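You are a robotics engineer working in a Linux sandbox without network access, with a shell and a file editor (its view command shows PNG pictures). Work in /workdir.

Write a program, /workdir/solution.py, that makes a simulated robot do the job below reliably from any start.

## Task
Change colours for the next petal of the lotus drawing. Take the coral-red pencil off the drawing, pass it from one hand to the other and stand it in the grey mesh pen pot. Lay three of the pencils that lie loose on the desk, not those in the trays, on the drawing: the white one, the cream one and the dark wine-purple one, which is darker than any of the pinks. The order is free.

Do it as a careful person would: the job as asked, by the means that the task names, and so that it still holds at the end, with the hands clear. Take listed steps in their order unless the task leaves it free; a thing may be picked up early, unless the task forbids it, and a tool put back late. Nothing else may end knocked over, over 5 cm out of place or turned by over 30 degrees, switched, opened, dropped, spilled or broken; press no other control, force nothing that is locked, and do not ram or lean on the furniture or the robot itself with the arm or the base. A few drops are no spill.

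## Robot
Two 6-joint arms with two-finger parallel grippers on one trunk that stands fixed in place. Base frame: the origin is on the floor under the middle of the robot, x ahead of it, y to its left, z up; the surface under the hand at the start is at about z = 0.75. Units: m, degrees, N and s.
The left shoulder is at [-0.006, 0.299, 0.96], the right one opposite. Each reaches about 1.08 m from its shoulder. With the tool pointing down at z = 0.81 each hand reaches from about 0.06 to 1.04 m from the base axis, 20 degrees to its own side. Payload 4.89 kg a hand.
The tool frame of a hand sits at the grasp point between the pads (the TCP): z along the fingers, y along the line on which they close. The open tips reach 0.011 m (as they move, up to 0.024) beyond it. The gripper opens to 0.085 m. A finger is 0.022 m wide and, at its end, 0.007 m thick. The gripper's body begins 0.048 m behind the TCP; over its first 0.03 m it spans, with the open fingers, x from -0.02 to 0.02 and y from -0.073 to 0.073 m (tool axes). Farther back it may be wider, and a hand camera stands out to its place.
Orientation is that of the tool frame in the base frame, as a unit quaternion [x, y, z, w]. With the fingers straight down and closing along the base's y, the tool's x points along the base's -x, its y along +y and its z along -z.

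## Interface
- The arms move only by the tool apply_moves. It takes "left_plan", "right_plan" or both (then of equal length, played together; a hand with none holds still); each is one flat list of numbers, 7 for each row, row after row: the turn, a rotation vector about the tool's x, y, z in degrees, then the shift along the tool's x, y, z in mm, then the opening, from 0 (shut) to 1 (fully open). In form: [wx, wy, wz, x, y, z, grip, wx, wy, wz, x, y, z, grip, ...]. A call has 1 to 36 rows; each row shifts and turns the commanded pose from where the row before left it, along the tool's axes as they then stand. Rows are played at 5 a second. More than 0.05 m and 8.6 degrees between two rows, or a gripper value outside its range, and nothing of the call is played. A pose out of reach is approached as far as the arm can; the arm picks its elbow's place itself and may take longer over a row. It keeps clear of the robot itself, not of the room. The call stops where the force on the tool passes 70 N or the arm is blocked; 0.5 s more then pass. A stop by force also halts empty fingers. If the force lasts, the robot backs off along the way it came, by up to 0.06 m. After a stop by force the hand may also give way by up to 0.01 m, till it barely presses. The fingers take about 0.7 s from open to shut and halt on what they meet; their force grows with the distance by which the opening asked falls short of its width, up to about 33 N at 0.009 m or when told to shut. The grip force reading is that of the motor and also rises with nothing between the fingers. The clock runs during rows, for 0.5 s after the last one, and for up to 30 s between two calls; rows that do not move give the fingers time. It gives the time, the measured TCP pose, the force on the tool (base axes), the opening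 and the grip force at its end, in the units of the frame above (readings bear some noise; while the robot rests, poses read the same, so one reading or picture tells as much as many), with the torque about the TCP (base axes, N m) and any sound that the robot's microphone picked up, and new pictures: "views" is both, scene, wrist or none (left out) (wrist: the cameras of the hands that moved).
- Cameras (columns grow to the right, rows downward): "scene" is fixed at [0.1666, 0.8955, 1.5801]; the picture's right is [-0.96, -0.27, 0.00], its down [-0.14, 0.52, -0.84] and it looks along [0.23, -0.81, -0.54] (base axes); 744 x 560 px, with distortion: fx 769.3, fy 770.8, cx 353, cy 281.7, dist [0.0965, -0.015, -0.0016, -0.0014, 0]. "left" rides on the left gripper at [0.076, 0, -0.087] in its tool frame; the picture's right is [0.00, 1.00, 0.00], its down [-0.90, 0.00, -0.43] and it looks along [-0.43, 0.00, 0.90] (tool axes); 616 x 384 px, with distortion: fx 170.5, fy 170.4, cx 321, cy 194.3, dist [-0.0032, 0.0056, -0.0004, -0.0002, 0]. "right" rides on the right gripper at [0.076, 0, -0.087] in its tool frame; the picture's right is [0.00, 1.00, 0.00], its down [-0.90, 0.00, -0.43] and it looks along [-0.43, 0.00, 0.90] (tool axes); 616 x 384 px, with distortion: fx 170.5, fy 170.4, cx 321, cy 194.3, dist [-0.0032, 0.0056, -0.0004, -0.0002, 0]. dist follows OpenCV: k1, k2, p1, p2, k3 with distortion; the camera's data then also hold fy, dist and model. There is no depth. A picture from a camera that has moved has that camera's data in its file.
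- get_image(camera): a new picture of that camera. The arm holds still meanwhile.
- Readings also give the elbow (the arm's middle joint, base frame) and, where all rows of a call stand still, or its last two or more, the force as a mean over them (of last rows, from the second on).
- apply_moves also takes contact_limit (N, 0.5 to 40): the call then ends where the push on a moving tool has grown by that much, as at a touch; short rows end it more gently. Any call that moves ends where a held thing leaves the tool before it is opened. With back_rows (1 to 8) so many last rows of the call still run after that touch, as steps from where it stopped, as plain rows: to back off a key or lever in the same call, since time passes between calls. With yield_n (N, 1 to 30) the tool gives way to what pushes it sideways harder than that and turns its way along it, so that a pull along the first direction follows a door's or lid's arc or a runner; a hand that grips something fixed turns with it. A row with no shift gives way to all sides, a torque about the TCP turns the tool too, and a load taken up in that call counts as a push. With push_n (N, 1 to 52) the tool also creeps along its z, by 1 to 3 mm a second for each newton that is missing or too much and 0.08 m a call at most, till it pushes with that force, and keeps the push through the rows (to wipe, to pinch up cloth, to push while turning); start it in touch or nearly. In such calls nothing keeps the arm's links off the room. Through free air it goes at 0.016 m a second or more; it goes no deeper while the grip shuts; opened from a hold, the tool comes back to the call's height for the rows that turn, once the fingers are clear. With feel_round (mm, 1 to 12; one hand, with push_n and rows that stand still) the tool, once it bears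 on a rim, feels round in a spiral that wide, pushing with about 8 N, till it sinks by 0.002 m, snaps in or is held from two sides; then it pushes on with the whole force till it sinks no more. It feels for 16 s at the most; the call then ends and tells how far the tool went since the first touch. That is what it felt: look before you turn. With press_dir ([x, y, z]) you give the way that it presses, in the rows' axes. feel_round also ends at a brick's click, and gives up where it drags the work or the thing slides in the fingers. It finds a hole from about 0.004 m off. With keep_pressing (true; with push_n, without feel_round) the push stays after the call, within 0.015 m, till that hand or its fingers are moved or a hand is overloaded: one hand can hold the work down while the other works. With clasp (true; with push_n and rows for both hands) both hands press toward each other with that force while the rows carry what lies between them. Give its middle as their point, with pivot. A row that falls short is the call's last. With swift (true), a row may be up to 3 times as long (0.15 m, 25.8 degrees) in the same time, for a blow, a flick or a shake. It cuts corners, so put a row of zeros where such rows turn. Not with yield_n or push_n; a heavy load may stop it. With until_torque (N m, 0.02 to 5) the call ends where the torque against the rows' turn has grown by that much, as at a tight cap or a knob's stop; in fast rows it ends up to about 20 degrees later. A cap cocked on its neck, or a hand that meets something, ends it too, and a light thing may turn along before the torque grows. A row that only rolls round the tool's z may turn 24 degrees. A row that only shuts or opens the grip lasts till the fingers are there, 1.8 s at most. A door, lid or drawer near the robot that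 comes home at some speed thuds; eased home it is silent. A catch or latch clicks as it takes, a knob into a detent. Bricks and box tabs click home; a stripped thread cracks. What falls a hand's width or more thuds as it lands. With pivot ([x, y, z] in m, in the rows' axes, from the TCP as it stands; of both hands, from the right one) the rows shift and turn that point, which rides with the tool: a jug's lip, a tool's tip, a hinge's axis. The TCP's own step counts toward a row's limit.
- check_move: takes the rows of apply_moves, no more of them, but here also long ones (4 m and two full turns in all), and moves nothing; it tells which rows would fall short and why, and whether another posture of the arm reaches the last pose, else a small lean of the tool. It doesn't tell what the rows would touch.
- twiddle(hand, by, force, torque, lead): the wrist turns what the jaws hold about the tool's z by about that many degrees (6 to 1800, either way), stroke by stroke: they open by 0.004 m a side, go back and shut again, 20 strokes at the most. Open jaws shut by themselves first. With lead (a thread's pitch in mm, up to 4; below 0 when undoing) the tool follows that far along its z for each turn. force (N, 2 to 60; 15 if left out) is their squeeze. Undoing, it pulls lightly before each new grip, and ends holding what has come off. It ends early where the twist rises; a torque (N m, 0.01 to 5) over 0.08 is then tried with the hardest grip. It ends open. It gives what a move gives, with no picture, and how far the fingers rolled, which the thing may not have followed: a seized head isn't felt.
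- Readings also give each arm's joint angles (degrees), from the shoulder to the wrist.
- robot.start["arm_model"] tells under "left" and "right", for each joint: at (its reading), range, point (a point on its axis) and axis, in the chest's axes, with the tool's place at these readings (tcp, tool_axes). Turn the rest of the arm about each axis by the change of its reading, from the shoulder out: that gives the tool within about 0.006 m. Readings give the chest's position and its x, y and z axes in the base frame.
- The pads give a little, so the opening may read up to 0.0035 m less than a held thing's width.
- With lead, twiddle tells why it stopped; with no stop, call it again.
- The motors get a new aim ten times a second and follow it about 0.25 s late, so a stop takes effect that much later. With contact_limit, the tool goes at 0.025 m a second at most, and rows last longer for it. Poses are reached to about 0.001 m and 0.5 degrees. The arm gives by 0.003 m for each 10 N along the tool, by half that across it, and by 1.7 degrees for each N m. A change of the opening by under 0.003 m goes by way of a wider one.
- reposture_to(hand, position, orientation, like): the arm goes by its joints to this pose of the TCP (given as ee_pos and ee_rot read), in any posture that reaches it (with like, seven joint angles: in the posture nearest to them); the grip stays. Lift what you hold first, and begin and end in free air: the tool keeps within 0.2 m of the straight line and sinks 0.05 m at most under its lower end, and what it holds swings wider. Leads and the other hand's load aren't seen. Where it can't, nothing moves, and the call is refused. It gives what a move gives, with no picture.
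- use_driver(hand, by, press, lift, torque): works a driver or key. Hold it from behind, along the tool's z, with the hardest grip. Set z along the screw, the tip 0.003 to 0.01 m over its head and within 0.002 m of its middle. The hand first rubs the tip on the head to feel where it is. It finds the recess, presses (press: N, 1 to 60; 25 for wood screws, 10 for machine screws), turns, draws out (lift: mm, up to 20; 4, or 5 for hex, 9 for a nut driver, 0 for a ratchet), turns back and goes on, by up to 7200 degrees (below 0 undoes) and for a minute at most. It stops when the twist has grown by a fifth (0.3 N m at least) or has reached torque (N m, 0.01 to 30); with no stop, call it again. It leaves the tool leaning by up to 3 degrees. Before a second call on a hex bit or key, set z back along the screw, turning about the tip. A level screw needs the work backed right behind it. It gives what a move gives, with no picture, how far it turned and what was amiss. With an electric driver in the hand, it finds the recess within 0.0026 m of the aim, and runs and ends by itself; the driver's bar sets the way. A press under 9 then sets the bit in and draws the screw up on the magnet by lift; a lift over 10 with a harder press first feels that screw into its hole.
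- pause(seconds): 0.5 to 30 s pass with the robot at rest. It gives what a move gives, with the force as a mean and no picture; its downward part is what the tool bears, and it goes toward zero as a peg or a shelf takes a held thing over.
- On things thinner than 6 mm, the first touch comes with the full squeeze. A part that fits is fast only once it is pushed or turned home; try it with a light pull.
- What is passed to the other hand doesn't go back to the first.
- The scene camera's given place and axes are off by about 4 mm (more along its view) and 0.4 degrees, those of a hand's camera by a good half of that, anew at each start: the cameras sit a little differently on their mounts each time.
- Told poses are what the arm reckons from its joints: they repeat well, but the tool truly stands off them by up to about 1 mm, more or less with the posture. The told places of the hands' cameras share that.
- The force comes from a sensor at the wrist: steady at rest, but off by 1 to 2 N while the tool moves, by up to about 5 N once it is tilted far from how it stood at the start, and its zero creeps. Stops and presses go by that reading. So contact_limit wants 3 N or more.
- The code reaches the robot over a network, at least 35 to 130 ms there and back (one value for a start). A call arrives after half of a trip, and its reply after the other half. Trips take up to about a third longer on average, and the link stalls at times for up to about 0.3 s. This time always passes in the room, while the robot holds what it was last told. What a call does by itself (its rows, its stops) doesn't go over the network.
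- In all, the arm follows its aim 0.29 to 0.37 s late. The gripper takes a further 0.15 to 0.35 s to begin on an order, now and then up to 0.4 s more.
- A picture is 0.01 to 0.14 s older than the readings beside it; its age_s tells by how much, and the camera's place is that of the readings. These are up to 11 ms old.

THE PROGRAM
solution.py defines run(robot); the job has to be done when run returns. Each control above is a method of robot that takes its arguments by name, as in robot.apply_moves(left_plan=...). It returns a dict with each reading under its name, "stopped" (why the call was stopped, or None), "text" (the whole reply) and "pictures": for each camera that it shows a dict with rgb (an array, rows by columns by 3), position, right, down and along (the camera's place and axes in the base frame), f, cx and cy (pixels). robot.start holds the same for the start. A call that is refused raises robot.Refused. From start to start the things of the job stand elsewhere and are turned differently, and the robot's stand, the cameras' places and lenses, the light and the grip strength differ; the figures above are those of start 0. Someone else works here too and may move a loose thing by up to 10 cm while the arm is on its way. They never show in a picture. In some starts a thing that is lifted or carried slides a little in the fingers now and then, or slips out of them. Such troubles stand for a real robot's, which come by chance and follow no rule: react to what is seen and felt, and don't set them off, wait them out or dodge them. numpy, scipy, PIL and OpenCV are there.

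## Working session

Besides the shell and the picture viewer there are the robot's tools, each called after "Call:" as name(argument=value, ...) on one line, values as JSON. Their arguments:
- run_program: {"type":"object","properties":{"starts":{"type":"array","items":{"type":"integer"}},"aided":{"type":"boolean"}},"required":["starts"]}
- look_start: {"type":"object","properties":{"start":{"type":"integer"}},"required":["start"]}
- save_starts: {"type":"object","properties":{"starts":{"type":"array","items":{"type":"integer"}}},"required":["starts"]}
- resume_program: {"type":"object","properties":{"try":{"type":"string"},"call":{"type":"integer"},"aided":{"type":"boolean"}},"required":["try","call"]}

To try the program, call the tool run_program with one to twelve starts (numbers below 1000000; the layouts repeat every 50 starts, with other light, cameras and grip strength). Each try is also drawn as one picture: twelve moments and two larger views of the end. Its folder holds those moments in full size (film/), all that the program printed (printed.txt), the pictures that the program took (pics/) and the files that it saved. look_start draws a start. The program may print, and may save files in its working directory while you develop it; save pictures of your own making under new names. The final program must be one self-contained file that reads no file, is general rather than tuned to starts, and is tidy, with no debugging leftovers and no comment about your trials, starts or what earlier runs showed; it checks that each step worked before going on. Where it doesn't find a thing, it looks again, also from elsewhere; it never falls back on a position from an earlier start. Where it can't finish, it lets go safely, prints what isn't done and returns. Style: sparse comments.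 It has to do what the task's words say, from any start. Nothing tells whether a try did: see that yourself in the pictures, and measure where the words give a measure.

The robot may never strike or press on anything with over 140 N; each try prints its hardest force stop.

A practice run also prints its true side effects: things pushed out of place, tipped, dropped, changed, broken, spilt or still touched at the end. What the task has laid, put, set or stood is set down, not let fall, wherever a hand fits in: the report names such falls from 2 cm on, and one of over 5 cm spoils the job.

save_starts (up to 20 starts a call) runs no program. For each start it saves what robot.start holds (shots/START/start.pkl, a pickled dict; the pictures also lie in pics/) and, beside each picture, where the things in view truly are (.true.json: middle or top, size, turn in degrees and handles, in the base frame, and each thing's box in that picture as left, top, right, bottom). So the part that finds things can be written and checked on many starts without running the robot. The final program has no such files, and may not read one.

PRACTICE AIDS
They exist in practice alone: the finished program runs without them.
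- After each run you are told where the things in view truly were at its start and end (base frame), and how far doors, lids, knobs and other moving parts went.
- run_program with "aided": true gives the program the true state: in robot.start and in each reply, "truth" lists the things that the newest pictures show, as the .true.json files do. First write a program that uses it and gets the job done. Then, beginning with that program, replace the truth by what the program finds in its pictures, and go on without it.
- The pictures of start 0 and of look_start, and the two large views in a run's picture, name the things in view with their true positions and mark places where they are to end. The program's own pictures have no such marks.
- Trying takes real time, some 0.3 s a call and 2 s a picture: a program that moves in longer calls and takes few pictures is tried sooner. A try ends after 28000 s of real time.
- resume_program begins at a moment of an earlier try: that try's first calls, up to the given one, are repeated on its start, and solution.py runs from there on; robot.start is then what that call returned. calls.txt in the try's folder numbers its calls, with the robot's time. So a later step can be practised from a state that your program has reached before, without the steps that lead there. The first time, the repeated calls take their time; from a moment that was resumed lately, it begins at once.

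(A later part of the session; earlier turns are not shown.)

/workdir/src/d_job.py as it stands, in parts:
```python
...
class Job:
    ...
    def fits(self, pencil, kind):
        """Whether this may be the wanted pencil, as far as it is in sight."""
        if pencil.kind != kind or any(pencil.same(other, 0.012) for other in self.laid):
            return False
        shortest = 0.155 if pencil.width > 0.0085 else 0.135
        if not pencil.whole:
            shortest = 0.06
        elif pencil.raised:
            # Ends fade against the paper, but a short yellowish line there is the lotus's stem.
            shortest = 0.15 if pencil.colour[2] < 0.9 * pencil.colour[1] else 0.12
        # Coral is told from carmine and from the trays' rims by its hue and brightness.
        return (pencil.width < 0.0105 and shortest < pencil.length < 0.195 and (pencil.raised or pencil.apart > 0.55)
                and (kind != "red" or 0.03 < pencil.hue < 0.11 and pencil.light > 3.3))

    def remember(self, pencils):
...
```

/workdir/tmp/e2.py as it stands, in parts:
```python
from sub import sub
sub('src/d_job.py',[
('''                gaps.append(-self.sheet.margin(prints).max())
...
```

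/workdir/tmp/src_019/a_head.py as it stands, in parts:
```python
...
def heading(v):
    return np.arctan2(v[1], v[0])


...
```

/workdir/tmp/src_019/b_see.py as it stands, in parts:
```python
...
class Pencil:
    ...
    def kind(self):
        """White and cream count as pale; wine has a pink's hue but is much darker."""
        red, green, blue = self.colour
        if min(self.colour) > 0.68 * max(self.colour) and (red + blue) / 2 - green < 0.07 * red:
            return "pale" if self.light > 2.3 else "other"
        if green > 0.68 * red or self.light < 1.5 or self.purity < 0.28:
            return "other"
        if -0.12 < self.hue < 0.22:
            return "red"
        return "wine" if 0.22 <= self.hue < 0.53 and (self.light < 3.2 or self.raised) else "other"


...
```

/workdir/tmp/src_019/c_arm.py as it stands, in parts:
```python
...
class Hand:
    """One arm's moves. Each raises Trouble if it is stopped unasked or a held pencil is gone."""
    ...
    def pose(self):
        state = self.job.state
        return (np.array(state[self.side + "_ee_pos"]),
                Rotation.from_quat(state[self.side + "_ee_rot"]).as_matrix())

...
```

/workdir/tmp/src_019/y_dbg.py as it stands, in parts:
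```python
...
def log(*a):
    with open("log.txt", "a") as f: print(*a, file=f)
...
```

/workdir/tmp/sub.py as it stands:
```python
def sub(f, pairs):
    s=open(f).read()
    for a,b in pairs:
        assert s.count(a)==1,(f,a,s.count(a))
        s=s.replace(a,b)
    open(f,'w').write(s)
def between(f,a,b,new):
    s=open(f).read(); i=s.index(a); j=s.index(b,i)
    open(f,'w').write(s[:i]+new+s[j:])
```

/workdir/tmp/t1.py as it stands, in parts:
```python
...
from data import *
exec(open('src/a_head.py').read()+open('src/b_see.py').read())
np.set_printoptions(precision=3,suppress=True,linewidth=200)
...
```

Call:
run_program(starts=[40,42,92,71,133,9])

```text
start 40: the program ran to its end; ended at 298 s after 172 calls; force stops 0; side effects: none; picture: runs/021_start40/film.png
truly, at the start (base frame, m): neon coral pencil middle [0.829, -0.215, 0.776], turned -104.0 degrees; pen pot middle [0.549, 0.193, 0.799], turned -168.0 degrees; white pencil middle [0.42, -0.057, 0.754], turned -23.0 degrees; lotus drawing middle [0.846, -0.122, 0.772], its own corners [[0.676, -0.034, 0.772], [0.716, -0.262, 0.772], [1.016, -0.21, 0.772], [0.976, 0.018, 0.772]], 100% lying open; cream pencil middle [0.332, 0.087, 0.754], turned -163.0 degrees; mulberry pencil middle [0.37, -0.151, 0.754], turned -21.0 degrees; rose pink pencil middle [0.628, -0.43, 0.754], turned -87.0 degrees; magenta pencil middle [0.602, -0.438, 0.754], turned -91.0 degrees; jet black pencil middle [0.739, -0.416, 0.768], turned 93.0 degrees; spruce pencil middle [0.726, -0.304, 0.754], turned 28.0 degrees; tangerine pencil middle [0.576, -0.446, 0.754], turned -88.0 degrees; peat pencil middle [0.747, -0.415, 0.768], turned 93.0 degrees; olive green pencil middle [0.742, -0.328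, 0.754], turned 21.0 degrees; iron grey pencil middle [0.755, -0.416, 0.768], turned 93.0 degrees; soot pencil middle [0.763, -0.414, 0.768], turned 93.0 degrees; leaf green pencil middle [0.753, -0.313, 0.754], turned 21.0 degrees
truly, at the end (base frame, m): neon coral pencil middle [0.55, 0.208, 0.826], turned -88.0 degrees; pen pot middle [0.549, 0.192, 0.799], turned -168.0 degrees; white pencil middle [0.812, -0.129, 0.776], turned 10.0 degrees; lotus drawing middle [0.846, -0.122, 0.772], its own corners [[0.676, -0.034, 0.772], [0.715, -0.261, 0.772], [1.016, -0.21, 0.772], [0.977, 0.018, 0.772]], 100% lying open; cream pencil middle [0.81, -0.089, 0.776], turned -170.0 degrees; mulberry pencil middle [0.823, -0.169, 0.776], turned 10.0 degrees; tangerine pencil middle [0.576, -0.446, 0.754], turned -88.0 degrees; magenta pencil middle [0.602, -0.438, 0.754], turned -91.0 degrees; eraser middle [0.65, -0.6, 0.756], turned -65.0 degrees; binder clip middle [0.647, 0.588, 0.757], turned -60.0 degrees; rose pink pencil middle [0.628, -0.43, 0.754], turned -87.0 degrees; blending stump middle [0.589, -0.76, 0.755], turned -82.0 degrees; binder clip middle [0.691, 0.636, 0.757], turned 10.0 degrees
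truly, parts that move: binder clip's jaw turns from 0 (shut) to 40 (open) degrees: -0 at the start, -0 to -0 on the way, -0 at the end; binder clip's jaw turns from 0 (shut) to 40 (open) degrees: -0 at the start, -0 to -0 on the way, -0 at the end; sketchbook cover turns from 0 (shut) to 185 (open) degrees: -0 at the start, -0 to -0 on the way, -0 at the end; binder clip's jaw turns from 0 (shut) to 40 (open) degrees: -0 at the start, -0 to -0 on the way, -0 at the end; swatch book cover turns from 0 (shut) to 185 (open) degrees: -0 at the start, -0 to -0 on the way, -0 at the end
Trying again: the pencil slipped out of the right hand.
Trying again: the pencil slipped out of the right hand.
Trying again: the pencil slipped out of the right hand.
Trying again: the pencil slipped out of the right hand.

start 42: the program ran to its end; ended at 283 s after 173 calls; force stops 0; side effects: none; picture: runs/021_start42/film.png
truly, at the start (base frame, m): neon coral pencil middle [0.879, -0.265, 0.776], turned -104.0 degrees; pen pot middle [0.588, 0.221, 0.799], turned 111.0 degrees; white pencil middle [0.408, -0.359, 0.754], turned 119.0 degrees; lotus drawing middle [0.896, -0.172, 0.772], its own corners [[0.726, -0.084, 0.772], [0.766, -0.312, 0.772], [1.066, -0.26, 0.772], [1.026, -0.032, 0.772]], 100% lying open; cream pencil middle [0.518, -0.001, 0.754], turned 139.0 degrees; mulberry pencil middle [0.513, -0.345, 0.754], turned -97.0 degrees; pumpkin pencil middle [0.717, 0.09, 0.757], turned -104.0 degrees; blush pencil middle [0.725, 0.089, 0.757], turned -104.0 degrees; amber pencil middle [0.706, -0.01, 0.754], turned -12.0 degrees; burnt umber pencil middle [0.702, -0.026, 0.754], turned -12.0 degrees; peach pencil middle [0.733, 0.086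, 0.757], turned -104.0 degrees; salmon pencil middle [0.741, 0.084, 0.757], turned -104.0 degrees; lemon yellow pencil middle [0.707, -0.045, 0.754], turned -11.0 degrees; sunflower pencil middle [0.713, -0.037, 0.754], turned -11.0 degrees; yellow ochre pencil middle [0.727, -0.023, 0.754], turned -12.0 degrees; jasmine yellow pencil middle [0.788, 0.072, 0.757], turned -104.0 degrees
truly, at the end (base frame, m): neon coral pencil middle [0.588, 0.235, 0.827], turned -88.0 degrees; pen pot middle [0.589, 0.219, 0.799], turned 111.0 degrees; white pencil middle [0.873, -0.175, 0.776], turned -170.0 degrees; lotus drawing middle [0.896, -0.172, 0.772], its own corners [[0.726, -0.086, 0.772], [0.766, -0.313, 0.772], [1.066, -0.259, 0.772], [1.026, -0.032, 0.772]], 100% lying open; cream pencil middle [0.855, -0.137, 0.776], turned -170.0 degrees; mulberry pencil middle [0.873, -0.215, 0.776], turned -170.0 degrees; tangerine pencil middle [0.626, -0.496, 0.754], turned -88.0 degrees; magenta pencil middle [0.652, -0.488, 0.754], turned -91.0 degrees; rose pink pencil middle [0.678, -0.48, 0.754], turned -87.0 degrees; binder clip middle [0.697, 0.538, 0.757], turned -60.0 degrees
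truly, parts that move: binder clip's jaw turns from 0 (shut) to 40 (open) degrees: -0 at the start, -0 to -0 on the way, -0 at the end; sketchbook cover turns from 0 (shut) to 185 (open) degrees: -0 at the start, -0 to -0 on the way, -0 at the end; swatch book cover turns from 0 (shut) to 185 (open) degrees: -0 at the start, -0 to -0 on the way, -0 at the end; binder clip's jaw turns from 0 (shut) to 40 (open) degrees: -0 at the start, -0 to -0 on the way, -0 at the end; binder clip's jaw turns from 0 (shut) to 40 (open) degrees: -0 at the start, -0 to -0 on the way, -0 at the end
Trying again: the pencil slipped out of the right hand.
Trying again: the pencil slipped out of the right hand.
Trying again: the pencil slipped out of the right hand.
Trying again: the pencil slipped out of the right hand.

start 92: the program ran to its end; ended at 285 s after 171 calls; force stops 0; side effects: cream pencil was let fall 2 cm into its place; picture: runs/021_start92/film.png
truly, at the start (base frame, m): neon coral pencil middle [0.879, -0.265, 0.776], turned -104.0 degrees; pen pot middle [0.588, 0.221, 0.799], turned 111.0 degrees; white pencil middle [0.408, -0.359, 0.754], turned 119.0 degrees; lotus drawing middle [0.896, -0.172, 0.772], its own corners [[0.726, -0.084, 0.772], [0.766, -0.312, 0.772], [1.066, -0.259, 0.772], [1.026, -0.032, 0.772]], 100% lying open; cream pencil middle [0.518, -0.001, 0.754], turned 140.0 degrees; mulberry pencil middle [0.513, -0.345, 0.754], turned -97.0 degrees; tangerine pencil middle [0.626, -0.496, 0.754], turned -88.0 degrees; magenta pencil middle [0.652, -0.488, 0.754], turned -91.0 degrees; rose pink pencil middle [0.678, -0.48, 0.754], turned -87.0 degrees; jet black pencil middle [0.789, -0.466, 0.768], turned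 93.0 degrees; peat pencil middle [0.797, -0.465, 0.768], turned 93.0 degrees; spruce pencil middle [0.776, -0.354, 0.754], turned 28.0 degrees; iron grey pencil middle [0.805, -0.465, 0.768], turned 93.0 degrees; swatch book cover middle [0.793, -0.494, 0.76], turned to -0.0 degrees (shut 0.0, open 185.0); olive green pencil middle [0.792, -0.378, 0.754], turned 21.0 degrees; soot pencil middle [0.813, -0.464, 0.768], turned 93.0 degrees
truly, at the end (base frame, m): neon coral pencil middle [0.588, 0.236, 0.827], turned -87.0 degrees; pen pot middle [0.588, 0.22, 0.799], turned 111.0 degrees; white pencil middle [0.868, -0.18, 0.776], turned -171.0 degrees; lotus drawing middle [0.898, -0.172, 0.772], its own corners [[0.727, -0.084, 0.772], [0.767, -0.312, 0.772], [1.068, -0.259, 0.772], [1.028, -0.031, 0.772]], 100% lying open; cream pencil middle [0.861, -0.141, 0.776], turned -171.0 degrees; mulberry pencil middle [0.866, -0.231, 0.776], turned -171.0 degrees; tangerine pencil middle [0.626, -0.496, 0.754], turned -88.0 degrees; magenta pencil middle [0.652, -0.488, 0.754], turned -91.0 degrees; binder clip's jaw middle [0.701, 0.541, 0.766], turned to -0.0 degrees (shut 0.0, open 40.0); rose pink pencil middle [0.678, -0.48, 0.754], turned -87.0 degrees; binder clip middle [0.696, 0.538, 0.757], turned -60.0 degrees
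truly, parts that move: swatch book cover turns from 0 (shut) to 185 (open) degrees: -0 at the start, -0 to -0 on the way, -0 at the end; binder clip's jaw turns from 0 (shut) to 40 (open) degrees: -0 at the start, -0 to -0 on the way, -0 at the end; sketchbook cover turns from 0 (shut) to 185 (open) degrees: -0 at the start, -0 to -0 on the way, -0 at the end; binder clip's jaw turns from 0 (shut) to 40 (open) degrees: -0 at the start, -0 to -0 on the way, -0 at the end; binder clip's jaw turns from 0 (shut) to 40 (open) degrees: -0 at the start, -0 to -0 on the way, -0 at the end
Trying again: the pencil slipped out of the right hand.
Trying again: the pencil slipped out of the right hand.
Trying again: the pencil slipped out of the right hand.
Trying again: the pencil slipped out of the right hand.

start 71: the program ran to its end; ended at 379 s after 240 calls; force stops 0; side effects: none; picture: runs/021_start71/film.png
truly, at the start (base frame, m): neon coral pencil middle [0.929, -0.165, 0.776], turned -104.0 degrees; pen pot middle [0.42, 0.395, 0.799], turned -123.0 degrees; white pencil middle [0.57, -0.381, 0.754], turned -110.0 degrees; lotus drawing middle [0.946, -0.072, 0.772], its own corners [[0.776, 0.016, 0.772], [0.816, -0.212, 0.772], [1.116, -0.16, 0.772], [1.076, 0.068, 0.772]], 100% lying open; cream pencil middle [0.485, 0.079, 0.754], turned -128.0 degrees; mulberry pencil middle [0.629, -0.145, 0.754], turned -87.0 degrees; tangerine pencil middle [0.676, -0.396, 0.754], turned -88.0 degrees; magenta pencil middle [0.702, -0.388, 0.754], turned -91.0 degrees; rose pink pencil middle [0.728, -0.38, 0.754], turned -87.0 degrees; jet black pencil middle [0.839, -0.366, 0.768], turned 93.0 degrees; peat pencil middle [0.847, -0.365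, 0.768], turned 93.0 degrees; iron grey pencil middle [0.855, -0.366, 0.768], turned 93.0 degrees; spruce pencil middle [0.826, -0.254, 0.754], turned 28.0 degrees; soot pencil middle [0.863, -0.364, 0.768], turned 93.0 degrees; swatch book cover middle [0.843, -0.394, 0.76], turned to -0.0 degrees (shut 0.0, open 185.0); olive green pencil middle [0.842, -0.278, 0.754], turned 21.0 degrees
truly, at the end (base frame, m): neon coral pencil middle [0.422, 0.411, 0.826], turned -91.0 degrees; pen pot middle [0.42, 0.394, 0.799], turned -123.0 degrees; white pencil middle [0.901, -0.086, 0.776], turned -170.0 degrees; lotus drawing middle [0.946, -0.072, 0.772], its own corners [[0.776, 0.016, 0.772], [0.815, -0.211, 0.772], [1.116, -0.16, 0.772], [1.076, 0.068, 0.772]], 100% lying open; cream pencil middle [0.914, -0.054, 0.776], turned -170.0 degrees; mulberry pencil middle [0.92, -0.135, 0.776], turned -170.0 degrees
truly, parts that move: swatch book cover turns from 0 (shut) to 185 (open) degrees: -0 at the start, -0 to -0 on the way, -0 at the end; sketchbook cover turns from 0 (shut) to 185 (open) degrees: -0 at the start, -0 to -0 on the way, -0 at the end; binder clip's jaw turns from 0 (shut) to 40 (open) degrees: -0 at the start, -0 to -0 on the way, -0 at the end; binder clip's jaw turns from 0 (shut) to 40 (open) degrees: -0 at the start, -0 to -0 on the way, -0 at the end; binder clip's jaw turns from 0 (shut) to 40 (open) degrees: -0 at the start, -0 to -0 on the way, -0 at the end
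Trying again: the pencil slipped out of the right hand.
Giving up: no red pencil is to be found.
Trying again: the pencil slipped out of the right hand.
Trying again: the pencil slipped out of the right hand.

start 133: the program ran to its end; ended at 272 s after 171 calls; force stops 0; side effects: none; picture: runs/021_start133/film.png
truly, at the start (base frame, m): neon coral pencil middle [0.929, -0.215, 0.776], turned -104.0 degrees; pen pot middle [0.557, 0.348, 0.799], turned 147.0 degrees; white pencil middle [0.498, -0.429, 0.754], turned -158.0 degrees; lotus drawing middle [0.946, -0.122, 0.772], its own corners [[0.776, -0.034, 0.772], [0.816, -0.262, 0.772], [1.116, -0.209, 0.772], [1.076, 0.018, 0.772]], 100% lying open; cream pencil middle [0.449, -0.121, 0.754], turned -137.0 degrees; mulberry pencil middle [0.59, -0.096, 0.754], turned 46.0 degrees; pumpkin pencil middle [0.767, 0.14, 0.757], turned -104.0 degrees; blush pencil middle [0.775, 0.139, 0.757], turned -104.0 degrees; amber pencil middle [0.756, 0.04, 0.754], turned -12.0 degrees; peach pencil middle [0.783, 0.136, 0.757], turned -104.0 degrees; burnt umber pencil middle [0.752, 0.024, 0.754], turned -12.0 degrees; salmon pencil middle [0.791, 0.135, 0.757], turned -104.0 degrees; lemon yellow pencil middle [0.757, 0.005, 0.754], turned -11.0 degrees; sunflower pencil middle [0.763, 0.013, 0.754], turned -11.0 degrees; yellow ochre pencil middle [0.777, 0.027, 0.754], turned -12.0 degrees; tangerine pencil middle [0.676, -0.446, 0.754], turned -88.0 degrees
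truly, at the end (base frame, m): neon coral pencil middle [0.559, 0.363, 0.826], turned -89.0 degrees; pen pot middle [0.557, 0.347, 0.799], turned 147.0 degrees; white pencil middle [0.921, -0.131, 0.776], turned -170.0 degrees; lotus drawing middle [0.947, -0.122, 0.772], its own corners [[0.776, -0.035, 0.772], [0.817, -0.262, 0.772], [1.117, -0.209, 0.772], [1.077, 0.019, 0.772]], 100% lying open; cream pencil middle [0.928, -0.18, 0.776], turned -170.0 degrees; mulberry pencil middle [0.901, -0.104, 0.776], turned 9.0 degrees; tangerine pencil middle [0.676, -0.446, 0.754], turned -88.0 degrees
truly, parts that move: sketchbook cover turns from 0 (shut) to 185 (open) degrees: -0 at the start, -0 to -0 on the way, -0 at the end; swatch book cover turns from 0 (shut) to 185 (open) degrees: -0 at the start, -0 to -0 on the way, -0 at the end; binder clip's jaw turns from 0 (shut) to 40 (open) degrees: -0 at the start, -0 to -0 on the way, -0 at the end; binder clip's jaw turns from 0 (shut) to 40 (open) degrees: -0 at the start, -0 to -0 on the way, -0 at the end; binder clip's jaw turns from 0 (shut) to 40 (open) degrees: -0 at the start, -0 to -0 on the way, -0 at the end
Trying again: the pencil slipped out of the right hand.
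Trying again: the pencil slipped out of the right hand.
Trying again: the pencil slipped out of the right hand.
Trying again: the pencil slipped out of the right hand.

start 9: the program ran to its end; ended at 294 s after 173 calls; force stops 0; side effects: none; picture: runs/021_start9/film.png
truly, at the start (base frame, m): neon coral pencil middle [0.829, -0.265, 0.776], turned -104.0 degrees; pen pot middle [0.536, 0.382, 0.799], turned 37.0 degrees; white pencil middle [0.322, -0.232, 0.754], turned -144.0 degrees; lotus drawing middle [0.846, -0.172, 0.772], its own corners [[0.676, -0.084, 0.772], [0.716, -0.312, 0.772], [1.016, -0.259, 0.772], [0.976, -0.032, 0.772]], 100% lying open; cream pencil middle [0.34, 0.028, 0.754], turned -111.0 degrees; mulberry pencil middle [0.488, -0.212, 0.754], turned -63.0 degrees; pumpkin pencil middle [0.667, 0.09, 0.757], turned -104.0 degrees; blush pencil middle [0.675, 0.089, 0.757], turned -104.0 degrees; peach pencil middle [0.683, 0.086, 0.757], turned -104.0 degrees; salmon pencil middle [0.691, 0.085, 0.757], turned -104.0 degrees; jet black pencil middle [0.739, -0.466, 0.768], turned 93.0 degrees; peat pencil middle [0.747, -0.465, 0.768], turned 93.0 degrees; iron grey pencil middle [0.755, -0.465, 0.768], turned 93.0 degrees; soot pencil middle [0.763, -0.464, 0.768], turned 93.0 degrees; rose pink pencil middle [0.628, -0.48, 0.754], turned -87.0 degrees; onyx pencil middle [0.771, -0.463, 0.768], turned 93.0 degrees
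truly, at the end (base frame, m): neon coral pencil middle [0.534, 0.397, 0.826], turned -86.0 degrees; pen pot middle [0.537, 0.381, 0.799], turned 37.0 degrees; white pencil middle [0.825, -0.177, 0.776], turned -170.0 degrees; lotus drawing middle [0.847, -0.172, 0.772], its own corners [[0.677, -0.084, 0.772], [0.716, -0.311, 0.772], [1.017, -0.259, 0.772], [0.977, -0.032, 0.772]], 100% lying open; cream pencil middle [0.812, -0.137, 0.776], turned -170.0 degrees; mulberry pencil middle [0.823, -0.218, 0.776], turned 10.0 degrees; tangerine pencil middle [0.576, -0.496, 0.754], turned -88.0 degrees; magenta pencil middle [0.602, -0.488, 0.754], turned -91.0 degrees; binder clip's jaw middle [0.651, 0.541, 0.766], turned to -0.0 degrees (shut 0.0, open 40.0); rose pink pencil middle [0.628, -0.48, 0.754], turned -87.0 degrees; binder clip middle [0.646, 0.538, 0.757], turned -60.0 degrees; eraser middle [0.65, -0.65, 0.756], turned -65.0 degrees; binder clip's jaw middle [0.69, 0.591, 0.766], turned to -0.0 degrees (shut 0.0, open 40.0); binder clip middle [0.691, 0.586, 0.757], turned 10.0 degrees
truly, parts that move: binder clip's jaw turns from 0 (shut) to 40 (open) degrees: -0 at the start, -0 to -0 on the way, -0 at the end; binder clip's jaw turns from 0 (shut) to 40 (open) degrees: -0 at the start, -0 to -0 on the way, -0 at the end; binder clip's jaw turns from 0 (shut) to 40 (open) degrees: -0 at the start, -0 to -0 on the way, -0 at the end; sketchbook cover turns from 0 (shut) to 185 (open) degrees: -0 at the start, -0 to -0 on the way, -0 at the end; swatch book cover turns from 0 (shut) to 185 (open) degrees: -0 at the start, -0 to -0 on the way, -0 at the end
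Trying again: the pencil slipped out of the right hand.
Trying again: the pencil slipped out of the right hand.
Trying again: the pencil slipped out of the right hand.
Trying again: the pencil slipped out of the right hand.
```

```bash
cd /workdir && awk '/INJECT/{n++} n>=1' runs/021_start71/log.txt | grep -E "INJECT|TROUBLE|(near|map|aim) red" | grep -vE "h0\.(1[2-9]|2|0[0-2])" | cut -c1-150 | head -40
```

```text
INJECT 40.2 [-0.4142 -0.1125  0.8618] 77
TROUBLE 42.1 the pencil slipped out of the right hand
  near red [ 0.555 -0.185  0.754] 67° L166 w7.0 c[241 108 118] h0.08 l3.73 a1.00 s0.85 W True
  near red [ 0.555 -0.185  0.754] 67° L168 w7.0 c[247 119 129] h0.08 l3.27 a1.00 s0.84 W False
  near red [ 0.556 -0.183  0.754] 68° L169 w7.5 c[250 136 148] h0.10 l2.96 a1.00 s0.83 W False
  map red [ 0.558 -0.182  0.754] 68° L170 w6.0 c[222  90  99] h0.06 l3.92 a1.00 s0.87 W
  near red [ 0.556 -0.183  0.754] 67° L170 w7.0 c[250 135 146] h0.10 l2.95 a1.00 s0.83 W False
  near red [ 0.556 -0.185  0.754] 67° L168 w7.5 c[241 108 118] h0.08 l3.59 a1.00 s0.84 W True
  near red [ 0.555 -0.184  0.754] 67° L168 w7.0 c[249 132 143] h0.09 l3.07 a1.00 s0.83 W False
  map red [ 0.932 -0.278  0.754] -177° L196 w8.5 c[187  46  50] h0.03 l3.34 a0.58 s0.69 W
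  map red [ 0.706 -0.075  0.754] 89° L171 w8.5 c[192  59  74] h0.11 l3.02 a0.89 s0.78 W
  map red [ 0.554 -0.187  0.754] 67° L172 w8.5 c[215  91 100] h0.07 l3.47 a0.95 s0.81 W
  near red [ 0.556 -0.184  0.754] 67° L169 w7.5 c[249 130 141] h0.09 l3.09 a1.00 s0.83 W False
  near red [ 0.556 -0.185  0.754] 67° L168 w7.5 c[243 113 123] h0.08 l3.59 a1.00 s0.84 W True
  near red [ 0.555 -0.184  0.754] 67° L169 w7.0 c[250 131 142] h0.09 l3.01 a1.00 s0.83 W False
  map red [ 0.559 -0.183  0.754] 68° L172 w7.5 c[235 109 117] h0.07 l3.29 a0.94 s0.82 W
  near red [ 0.556 -0.184  0.754] 67° L166 w7.5 c[250 147 158] h0.10 l3.13 a1.00 s0.84 W False
INJECT 184.1 [-0.2972 -0.1947  0.8176] 40
TROUBLE 186.3 the pencil slipped out of the right hand
  near red [ 0.556 -0.184  0.754] 68° L166 w6.5 c[244 118 129] h0.09 l3.95 a1.00 s0.87 W False
  near red [ 0.567 -0.157  0.754] 68° L111 w7.0 c[249 154 164] h0.10 l3.52 a0.99 s0.86 part False
  near red [ 0.564 -0.162  0.754] 68° L123 w7.5 c[251 122 134] h0.09 l3.21 a1.00 s0.83 part False
INJECT 236.0 [-0.35   -0.239   0.8169] 40
TROUBLE 237.9 the pencil slipped out of the right hand
  near red [ 0.556 -0.184  0.754] 67° L166 w7.0 c[248 146 154] h0.08 l3.35 a1.00 s0.85 W False
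  near red [ 0.556 -0.184  0.754] 67° L166 w6.5 c[250 162 172] h0.11 l3.11 a1.00 s0.84 W False
  map red [ 0.558 -0.182  0.754] 68° L170 w6.5 c[229  97 105] h0.07 l3.74 a1.00 s0.86 W
  near red [ 0.556 -0.184  0.754] 67° L168 w7.5 c[249 129 140] h0.09 l3.06 a1.00 s0.83 W False
  near red [ 0.556 -0.185  0.754] 67° L166 w7.5 c[239 106 116] h0.07 l3.66 a1.00 s0.84 W True
  near red [ 0.555 -0.184  0.754] 67° L168 w7.0 c[246 124 133] h0.08 l3.30 a1.00 s0.85 W True
aim red [ 0.557 -0.183  0.754] 67° L168 w7.0 c[248 113 125] h0.09 l3.79 a1.00 s0.87 W [ 0.5554 -0.1838  0.7744] 0.022
```

```bash
cd /workdir && python3 - <<'EOF'
import glob,re,collections
rows=[]
for f in sorted(glob.glob('runs/0*/log.txt')):
    dropped=False
    for l in open(f):
        if 'slipped' in l: dropped=True
        m=re.search(r'(near|map|aim) red \[ *(\S+) +(\S+) +0.754\] (\S+)° L(\d+) w([\d.]+) c\[ *(\d+) +(\d+) +(\d+)\] h(\S+) l(\S+) a(\S+) s(\S+) (W|part)',l)
        if m:
            x,y,ang,L,w,r,g,b,h,li,a,s=[float(v) for v in m.groups()[1:13]]
            ok=w<10.5 and (155 if w>8.5 else 135)<L<195 and a>0.55 and m.group(14)=='W'
            if ok and r>225 and 0.02<h<0.15: rows.append((dropped,abs(abs(ang)-90)<4,h,li,r,f[5:-8],x,y,ang))
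for d,c in ((False,True),(False,False),(True,True),(True,False)):
    sel=[r for r in rows if r[0]==d and r[1]==c]
    print('after drop',d,'carmine-like heading',c,len(sel),sorted(collections.Counter(r[2] for r in sel).items()))
print([r[2:] for r in rows if not r[0] and r[2]<0.135][:20])
EOF
```

```text
after drop False carmine-like heading True 22 [(0.06, 5), (0.07, 12), (0.08, 4), (0.14, 1)]
after drop False carmine-like heading False 0 []
after drop True carmine-like heading True 4 [(0.07, 3), (0.08, 1)]
after drop True carmine-like heading False 51 [(0.06, 4), (0.07, 21), (0.08, 15), (0.09, 7), (0.1, 3), (0.11, 1)]
[(0.07, 3.62, 250.0, '014_start24', 0.471, 0.243, 90.0), (0.07, 3.74, 245.0, '014_start31', 0.471, 0.335, 90.0), (0.07, 3.45, 244.0, '014_start31', 0.47, 0.334, 90.0), (0.06, 3.88, 229.0, '014_start31', 0.469, 0.33, 90.0), (0.08, 4.24, 229.0, '015_start1', 0.52, 0.314, 90.0), (0.07, 4.08, 226.0, '015_start24', 0.469, 0.242, 90.0), (0.08, 3.59, 249.0, '015_start24', 0.469, 0.242, 90.0), (0.06, 3.75, 247.0, '015_start32', 0.521, -0.233, 90.0), (0.06, 4.41, 228.0, '015_start34', 0.517, -0.225, 91.0), (0.07, 3.97, 235.0, '015_start7', 0.52, 0.329, 90.0), (0.07, 4.18, 229.0, '015_start7', 0.52, 0.33, 90.0), (0.06, 4.18, 231.0, '015_start7', 0.52, 0.33, 90.0), (0.08, 3.61, 239.0, '016_start10', 0.421, 0.32, 90.0), (0.07, 4.01, 233.0, '016_start10', 0.422, 0.319, 90.0), (0.08, 3.99, 243.0, '016_start13', 0.42, -0.292, 90.0), (0.07, 4.5, 229.0, '016_start13', 0.421, -0.292, 90.0), (0.07, 4.32, 235.0, '016_start13', 0.42, -0.295, 90.0), (0.06, 3.8, 228.0, '016_start32', 0.524, -0.369, 89.0), (0.07, 4.05, 228.0, '016_start34', 0.422, 0.442, 90.0), (0.07, 3.97, 233.0, '016_start34', 0.422, 0.442, 90.0)]
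```

```bash
cd /workdir && python3 - <<'EOF'
import glob,re,collections
import numpy as np
rows=[]
for f in sorted(glob.glob('runs/0*/log.txt')):
    for l in open(f):
        m=re.search(r'(near|map|aim) wine \[ *(\S+) +(\S+) +0.754\] (\S+)° L(\d+) w([\d.]+) c\[ *(\d+) +(\d+) +(\d+)\] h(\S+) l(\S+) a(\S+) s(\S+) (W|part)',l)
        if m:
            x,y,ang,L,w,r,g,b,h,li,a,s=[float(v) for v in m.groups()[1:13]]
            ok=w<10.5 and (155 if w>8.5 else 135)<L<195 and a>0.55 and m.group(14)=='W'
            if ok: rows.append((m.group(1),h,li,r,g,b,f[5:-8],x,y,ang,a))
print(len(rows),np.percentile([r[2] for r in rows],[0,1,5,50,95,99,100]),np.percentile([r[1] for r in rows],[0,1,5,50,95,99,100]),np.percentile([r[3] for r in rows],[0,1,5,50,95,99,100]))
for r in rows:
    if r[2]>2.85 or r[3]>215 or r[1]<0.3 or r[1]>0.42 or r[2]<2.1: print(r)
EOF
```

```text
403 [1.68   1.9706 2.09   2.38   2.67   2.909  3.17  ] [0.33 0.33 0.34 0.36 0.38 0.39 0.5 ] [ 86.    99.   108.   135.   184.   206.96 249.  ]
('near', 0.33, 1.97, 136.0, 47.0, 77.0, '008_start5', 0.342, -0.001, -10.0, 1.0)
('map', 0.38, 2.07, 126.0, 28.0, 65.0, '008_start8', 0.343, -0.164, 82.0, 0.93)
('map', 0.35, 2.09, 105.0, 29.0, 56.0, '010_start12', 0.53, -0.319, -87.0, 1.0)
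('map', 0.37, 2.04, 119.0, 35.0, 66.0, '010_start7', 0.418, -0.009, -126.0, 1.0)
('near', 0.34, 2.06, 112.0, 30.0, 58.0, '011_start11', 0.378, 0.035, -119.0, 1.0)
('map', 0.35, 2.02, 129.0, 51.0, 78.0, '012_start19', 0.453, 0.006, 159.0, 1.0)
('near', 0.35, 2.06, 131.0, 40.0, 72.0, '012_start19', 0.452, 0.008, 159.0, 1.0)
('map', 0.34, 2.09, 135.0, 62.0, 87.0, '012_start23', 0.494, -0.035, -51.0, 1.0)
('near', 0.36, 2.09, 99.0, 26.0, 52.0, '012_start26', 0.463, 0.076, -82.0, 1.0)
('near', 0.33, 2.06, 112.0, 35.0, 60.0, '012_start28', 0.444, 0.028, -35.0, 0.99)
('map', 0.35, 1.96, 124.0, 39.0, 68.0, '012_start30', 0.584, -0.375, -71.0, 1.0)
('near', 0.4, 3.11, 219.0, 117.0, 157.0, '015_start1', 0.587, -0.109, 91.0, 0.7)
('near', 0.34, 2.08, 105.0, 32.0, 57.0, '018_start37', 0.406, 0.109, 165.0, 0.93)
('near', 0.34, 1.68, 86.0, 22.0, 43.0, '018_start37', 0.406, 0.109, 165.0, 0.93)
('near', 0.34, 1.84, 106.0, 28.0, 54.0, '018_start37', 0.405, 0.108, 165.0, 1.0)
('aim', 0.34, 2.02, 110.0, 28.0, 55.0, '018_start37', 0.405, 0.11, 165.0, 1.0)
('map', 0.38, 2.04, 109.0, 31.0, 60.0, '018_start45', 0.41, -0.039, 78.0, 0.96)
('map', 0.38, 2.04, 111.0, 31.0, 61.0, '018_start45', 0.41, -0.038, 78.0, 0.96)
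('map', 0.39, 2.05, 100.0, 27.0, 55.0, '018_start45', 0.41, -0.039, 78.0, 0.96)
('map', 0.38, 2.0, 103.0, 28.0, 56.0, '019_start45', 0.411, -0.033, 78.0, 0.95)
('map', 0.35, 2.07, 103.0, 28.0, 54.0, '020_start12', 0.53, -0.319, -87.0, 1.0)
('near', 0.38, 2.91, 123.0, 40.0, 71.0, '020_start21', 0.631, -0.136, 93.0, 0.95)
('near', 0.33, 1.88, 111.0, 30.0, 57.0, '020_start37', 0.399, 0.11, 165.0, 0.98)
('aim', 0.34, 2.0, 115.0, 28.0, 58.0, '020_start37', 0.405, 0.11, 165.0, 1.0)
('near', 0.49, 3.15, 245.0, 143.0, 192.0, '021_start40', 0.587, -0.108, 91.0, 0.82)
('near', 0.5, 2.95, 249.0, 151.0, 200.0, '021_start71', 0.687, -0.06, 91.0, 0.78)
('near', 0.46, 3.17, 247.0, 135.0, 186.0, '021_start71', 0.687, -0.06, 91.0, 0.93)
('near', 0.38, 2.86, 123.0, 41.0, 71.0, '021_start92', 0.73, -0.295, 24.0, 0.69)
```

```bash
cd /workdir && python3 - <<'EOF'
import glob,re,collections
import numpy as np
rows=[]
for f in sorted(glob.glob('runs/0*/log.txt')):
    for l in open(f):
        m=re.search(r'(near|map) wine \[ *(\S+) +(\S+) +0.754\] (\S+)° L(\d+) w([\d.]+) c\[ *(\d+) +(\d+) +(\d+)\] h(\S+) l(\S+) a(\S+) s(\S+) (W|part)',l)
        if m:
            x,y,ang,L,w,r,g,b,h,li,a,s=[float(v) for v in m.groups()[1:13]]
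            ok=w<10.5 and (60 if m.group(14)!='W' else 155 if w>8.5 else 135)<L<195 and a>0.55
            if ok: rows.append((m.group(1),h,li,r,g,b,round(g/r,2),f[5:-8],x,y,ang,a,m.group(14)))
for r in sorted(rows,key=lambda r:-r[3])[:22]: print(r)
print()
for r in sorted(rows,key=lambda r:-r[6])[:14]: print(r)
EOF
```

```text
('near', 0.5, 2.95, 249.0, 151.0, 200.0, 0.61, '021_start71', 0.687, -0.06, 91.0, 0.78, 'W')
('near', 0.51, 2.94, 249.0, 163.0, 206.0, 0.65, '021_start71', 0.688, -0.076, -89.0, 0.8, 'part')
('near', 0.46, 3.05, 248.0, 158.0, 199.0, 0.64, '021_start71', 0.688, -0.077, -89.0, 0.8, 'part')
('near', 0.48, 2.99, 248.0, 160.0, 203.0, 0.65, '021_start71', 0.688, -0.077, -90.0, 0.79, 'part')
('near', 0.48, 3.04, 248.0, 156.0, 200.0, 0.63, '021_start71', 0.688, -0.078, -90.0, 0.8, 'part')
('near', 0.46, 3.07, 247.0, 151.0, 195.0, 0.61, '021_start71', 0.688, -0.076, -90.0, 0.79, 'part')
('near', 0.46, 3.17, 247.0, 135.0, 186.0, 0.55, '021_start71', 0.687, -0.06, 91.0, 0.93, 'W')
('near', 0.47, 3.07, 245.0, 164.0, 202.0, 0.67, '013_start31', 0.639, -0.136, -90.0, 0.73, 'part')
('near', 0.49, 3.15, 245.0, 143.0, 192.0, 0.58, '021_start40', 0.587, -0.108, 91.0, 0.82, 'W')
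('near', 0.43, 3.02, 243.0, 103.0, 162.0, 0.42, '021_start71', 0.687, -0.067, -90.0, 0.9, 'part')
('near', 0.41, 3.16, 238.0, 101.0, 157.0, 0.42, '009_start7', 0.637, -0.162, -90.0, 0.92, 'part')
('near', 0.43, 3.19, 237.0, 153.0, 189.0, 0.65, '014_start31', 0.639, -0.136, -90.0, 0.73, 'part')
('near', 0.43, 3.17, 236.0, 145.0, 184.0, 0.61, '021_start71', 0.688, -0.077, -89.0, 0.78, 'part')
('near', 0.4, 3.11, 219.0, 117.0, 157.0, 0.53, '015_start1', 0.587, -0.109, 91.0, 0.7, 'W')
('near', 0.4, 3.12, 207.0, 107.0, 146.0, 0.52, '008_start1', 0.587, -0.109, 91.0, 0.59, 'part')
('near', 0.38, 2.57, 205.0, 70.0, 122.0, 0.34, '018_start36', 0.443, -0.286, 84.0, 0.99, 'W')
('near', 0.35, 2.42, 204.0, 86.0, 128.0, 0.42, '021_start71', 0.629, -0.151, 93.0, 1.0, 'W')
('near', 0.37, 2.41, 203.0, 64.0, 116.0, 0.32, '008_start6', 0.465, -0.268, -31.0, 1.0, 'W')
('near', 0.36, 2.4, 203.0, 87.0, 129.0, 0.43, '021_start71', 0.629, -0.15, 93.0, 1.0, 'W')
('near', 0.38, 2.3, 201.0, 59.0, 113.0, 0.29, '011_start9', 0.485, -0.214, 117.0, 1.0, 'W')
('near', 0.34, 2.4, 199.0, 86.0, 124.0, 0.43, '021_start71', 0.629, -0.15, 93.0, 1.0, 'W')
('near', 0.37, 2.37, 197.0, 66.0, 115.0, 0.34, '012_start30', 0.582, -0.373, -71.0, 1.0, 'W')

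('near', 0.47, 3.07, 245.0, 164.0, 202.0, 0.67, '013_start31', 0.639, -0.136, -90.0, 0.73, 'part')
('near', 0.43, 3.19, 237.0, 153.0, 189.0, 0.65, '014_start31', 0.639, -0.136, -90.0, 0.73, 'part')
('near', 0.51, 2.94, 249.0, 163.0, 206.0, 0.65, '021_start71', 0.688, -0.076, -89.0, 0.8, 'part')
('near', 0.48, 2.99, 248.0, 160.0, 203.0, 0.65, '021_start71', 0.688, -0.077, -90.0, 0.79, 'part')
('near', 0.46, 3.05, 248.0, 158.0, 199.0, 0.64, '021_start71', 0.688, -0.077, -89.0, 0.8, 'part')
('near', 0.48, 3.04, 248.0, 156.0, 200.0, 0.63, '021_start71', 0.688, -0.078, -90.0, 0.8, 'part')
('near', 0.5, 2.95, 249.0, 151.0, 200.0, 0.61, '021_start71', 0.687, -0.06, 91.0, 0.78, 'W')
('near', 0.46, 3.07, 247.0, 151.0, 195.0, 0.61, '021_start71', 0.688, -0.076, -90.0, 0.79, 'part')
('near', 0.43, 3.17, 236.0, 145.0, 184.0, 0.61, '021_start71', 0.688, -0.077, -89.0, 0.78, 'part')
('near', 0.49, 3.15, 245.0, 143.0, 192.0, 0.58, '021_start40', 0.587, -0.108, 91.0, 0.82, 'W')
('near', 0.46, 3.17, 247.0, 135.0, 186.0, 0.55, '021_start71', 0.687, -0.06, 91.0, 0.93, 'W')
('near', 0.4, 3.11, 219.0, 117.0, 157.0, 0.53, '015_start1', 0.587, -0.109, 91.0, 0.7, 'W')
('near', 0.4, 3.12, 207.0, 107.0, 146.0, 0.52, '008_start1', 0.587, -0.109, 91.0, 0.59, 'part')
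('near', 0.33, 2.27, 146.0, 71.0, 96.0, 0.49, '008_start14', 0.513, -0.124, 140.0, 1.0, 'W')
```

```bash
cd /workdir && cat > tmp/e3.py <<'EOF'
from sub import sub
sub('src/b_see.py',[
('''        return "wine" if 0.22 <= self.hue < 0.53 and (self.light < 3.2 or self.raised) else "other"
''','''        dark = self.raised or self.light < (2.8 if red > 200 else 3.2)
        return "wine" if 0.22 <= self.hue < 0.53 and dark else "other"

    @property
    def coral(self):
        """Coral is told from carmine and the trays' rims by hue and, unless overexposed, by brightness."""
        if self.colour[0] > 228:
            return 0.04 < self.hue < 0.125
        return 0.03 < self.hue < 0.11 and self.light > 3.3
'''),
])
sub('src/d_job.py',[
('''        # Coral is told from carmine and from the trays' rims by its hue and brightness.
''',''),
('''                and (kind != "red" or 0.03 < pencil.hue < 0.11 and pencil.light > 3.3))
''','''                and (kind != "red" or pencil.coral))
'''),
])
EOF
PYTHONPATH=tmp python3 tmp/e3.py; python3 - <<'EOF'
import glob,re,collections
import numpy as np
# raised reds: hue and brightness
rows=[];desk=[]
for f in sorted(glob.glob('runs/0*/log.txt')):
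    dropped=False
    for l in open(f):
        if 'slipped' in l or 'INJECT' in l: dropped=True
        m=re.search(r'(near|map) red \[ *(\S+) +(\S+) +(0.776|0.754)\] (\S+)° L(\d+) w([\d.]+) c\[ *(\d+) +(\d+) +(\d+)\] h(\S+) l(\S+) a(\S+) s(\S+) (W|part)',l)
        if m:
            x,y,z,ang,L,w,r,g,b,h,li,a,s=[float(v) for v in m.groups()[1:14]]
            if z>0.77 and L>150 and w<10.5: rows.append((h,li,r))
            ok=w<10.5 and (60 if m.group(15)!='W' else 155 if w>8.5 else 135)<L<195 and a>0.55
            if z<0.77 and ok and not dropped and f[5:8] not in('014','015','016') and ((0.035<h<0.13) if r>228 else (0.025<h<0.115 and li>3.3)): desk.append((f[5:-8],x,y,ang,L,w,r,h,li,a,s,m.group(15)))
R=np.array(rows); print(len(R),[np.percentile(R[:,k],[0,1,5,50,95,99,100]) for k in range(3)])
print(collections.Counter(R[R[:,2]>228][:,0]))
print(len(desk),collections.Counter(d[7] for d in desk))
for d in desk:
    if d[7]>0.035: print(d)
EOF
```

```text
197 [array([0.04, 0.04, 0.05, 0.07, 0.08, 0.08, 0.08]), array([4.02  , 4.1576, 4.366 , 5.3   , 6.772 , 6.8604, 6.87  ]), array([161.  , 162.92, 169.8 , 199.  , 224.  , 232.  , 232.  ])]
Counter({np.float64(0.07): 3, np.float64(0.08): 1, np.float64(0.05): 1})
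14 Counter({0.03: 10, 0.07: 2, 0.06: 1, 0.09: 1})
('008_start10', 0.499, 0.216, -90.0, 147.0, 8.0, 190.0, 0.06, 3.99, 1.0, 0.85, 'part')
('008_start21', 0.452, -0.194, -90.0, 146.0, 7.0, 252.0, 0.09, 3.8, 0.86, 0.86, 'part')
('008_start21', 0.45, -0.185, 90.0, 174.0, 6.0, 189.0, 0.07, 3.85, 0.93, 0.83, 'W')
('008_start21', 0.452, -0.183, 90.0, 168.0, 6.0, 225.0, 0.07, 4.57, 0.95, 0.86, 'W')
```

```bash
cd /workdir && cat > tmp/e4.py <<'EOF'
from sub import sub
sub('src/b_see.py',[
('''        return 0.03 < self.hue < 0.11 and self.light > 3.3
''','''        return (0.025 if self.raised else 0.04) < self.hue < 0.11 and self.light > 3.3
'''),
])
EOF
PYTHONPATH=tmp python3 tmp/e4.py; cat > tmp/fault5.py <<'EOF'


# injected drops: the coral, twice (right hand on the way, left hand on the way to the pot)
_carry, _play, _stand = Job.carry, Hand.play, Job.stand
def arm(self, key, n):
    if not hasattr(self, "rng"):
        self.rng, self.dropped = np.random.default_rng(int(1e4 * np.abs(self.robot.start["right_ee_pos"]).sum())), set()
    self.countdown = None if key in self.dropped else int(self.rng.integers(*n))
    self.dropped.add(key)
def carry(self, hand, goal):
    if not self.passed:
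        arm(self, "right", (8, 24))
    try:
        _carry(self, hand, goal)
    finally:
        self.countdown = None
def stand(self):
    arm(self, "left", (0, 10))
    try:
        _stand(self)
    finally:
        self.countdown = None
def play(self, rows, **o):
    job = self.job
    k = getattr(job, "countdown", None)
    if k is None or not self.holding:
        return _play(self, rows, **o)
    if k >= len(rows):
        job.countdown -= len(rows)
        return _play(self, rows, **o)
    job.countdown = None
    cut = [list(r) for r in rows[:k]] + [[*r[:6], 0.2] for r in (rows[k:k + 2] + [[0] * 7] * 5)[:5]]
    job.state = job.robot.apply_moves(**{self.side + "_plan": [float(v) for r in cut[:36] for v in r]})
    log("INJECT", job.state["clock"], self.pose[0] - [*job.sheet.middle[:2], 0], round(np.degrees(heading(-self.pose[1][:, 0]))))
    return _play(self, [[0] * 7] * 4)
Job.carry, Hand.play, Job.stand = carry, play, stand
EOF
./build.sh dev tmp/fault5.py
```

```text
1194 solution.py
```

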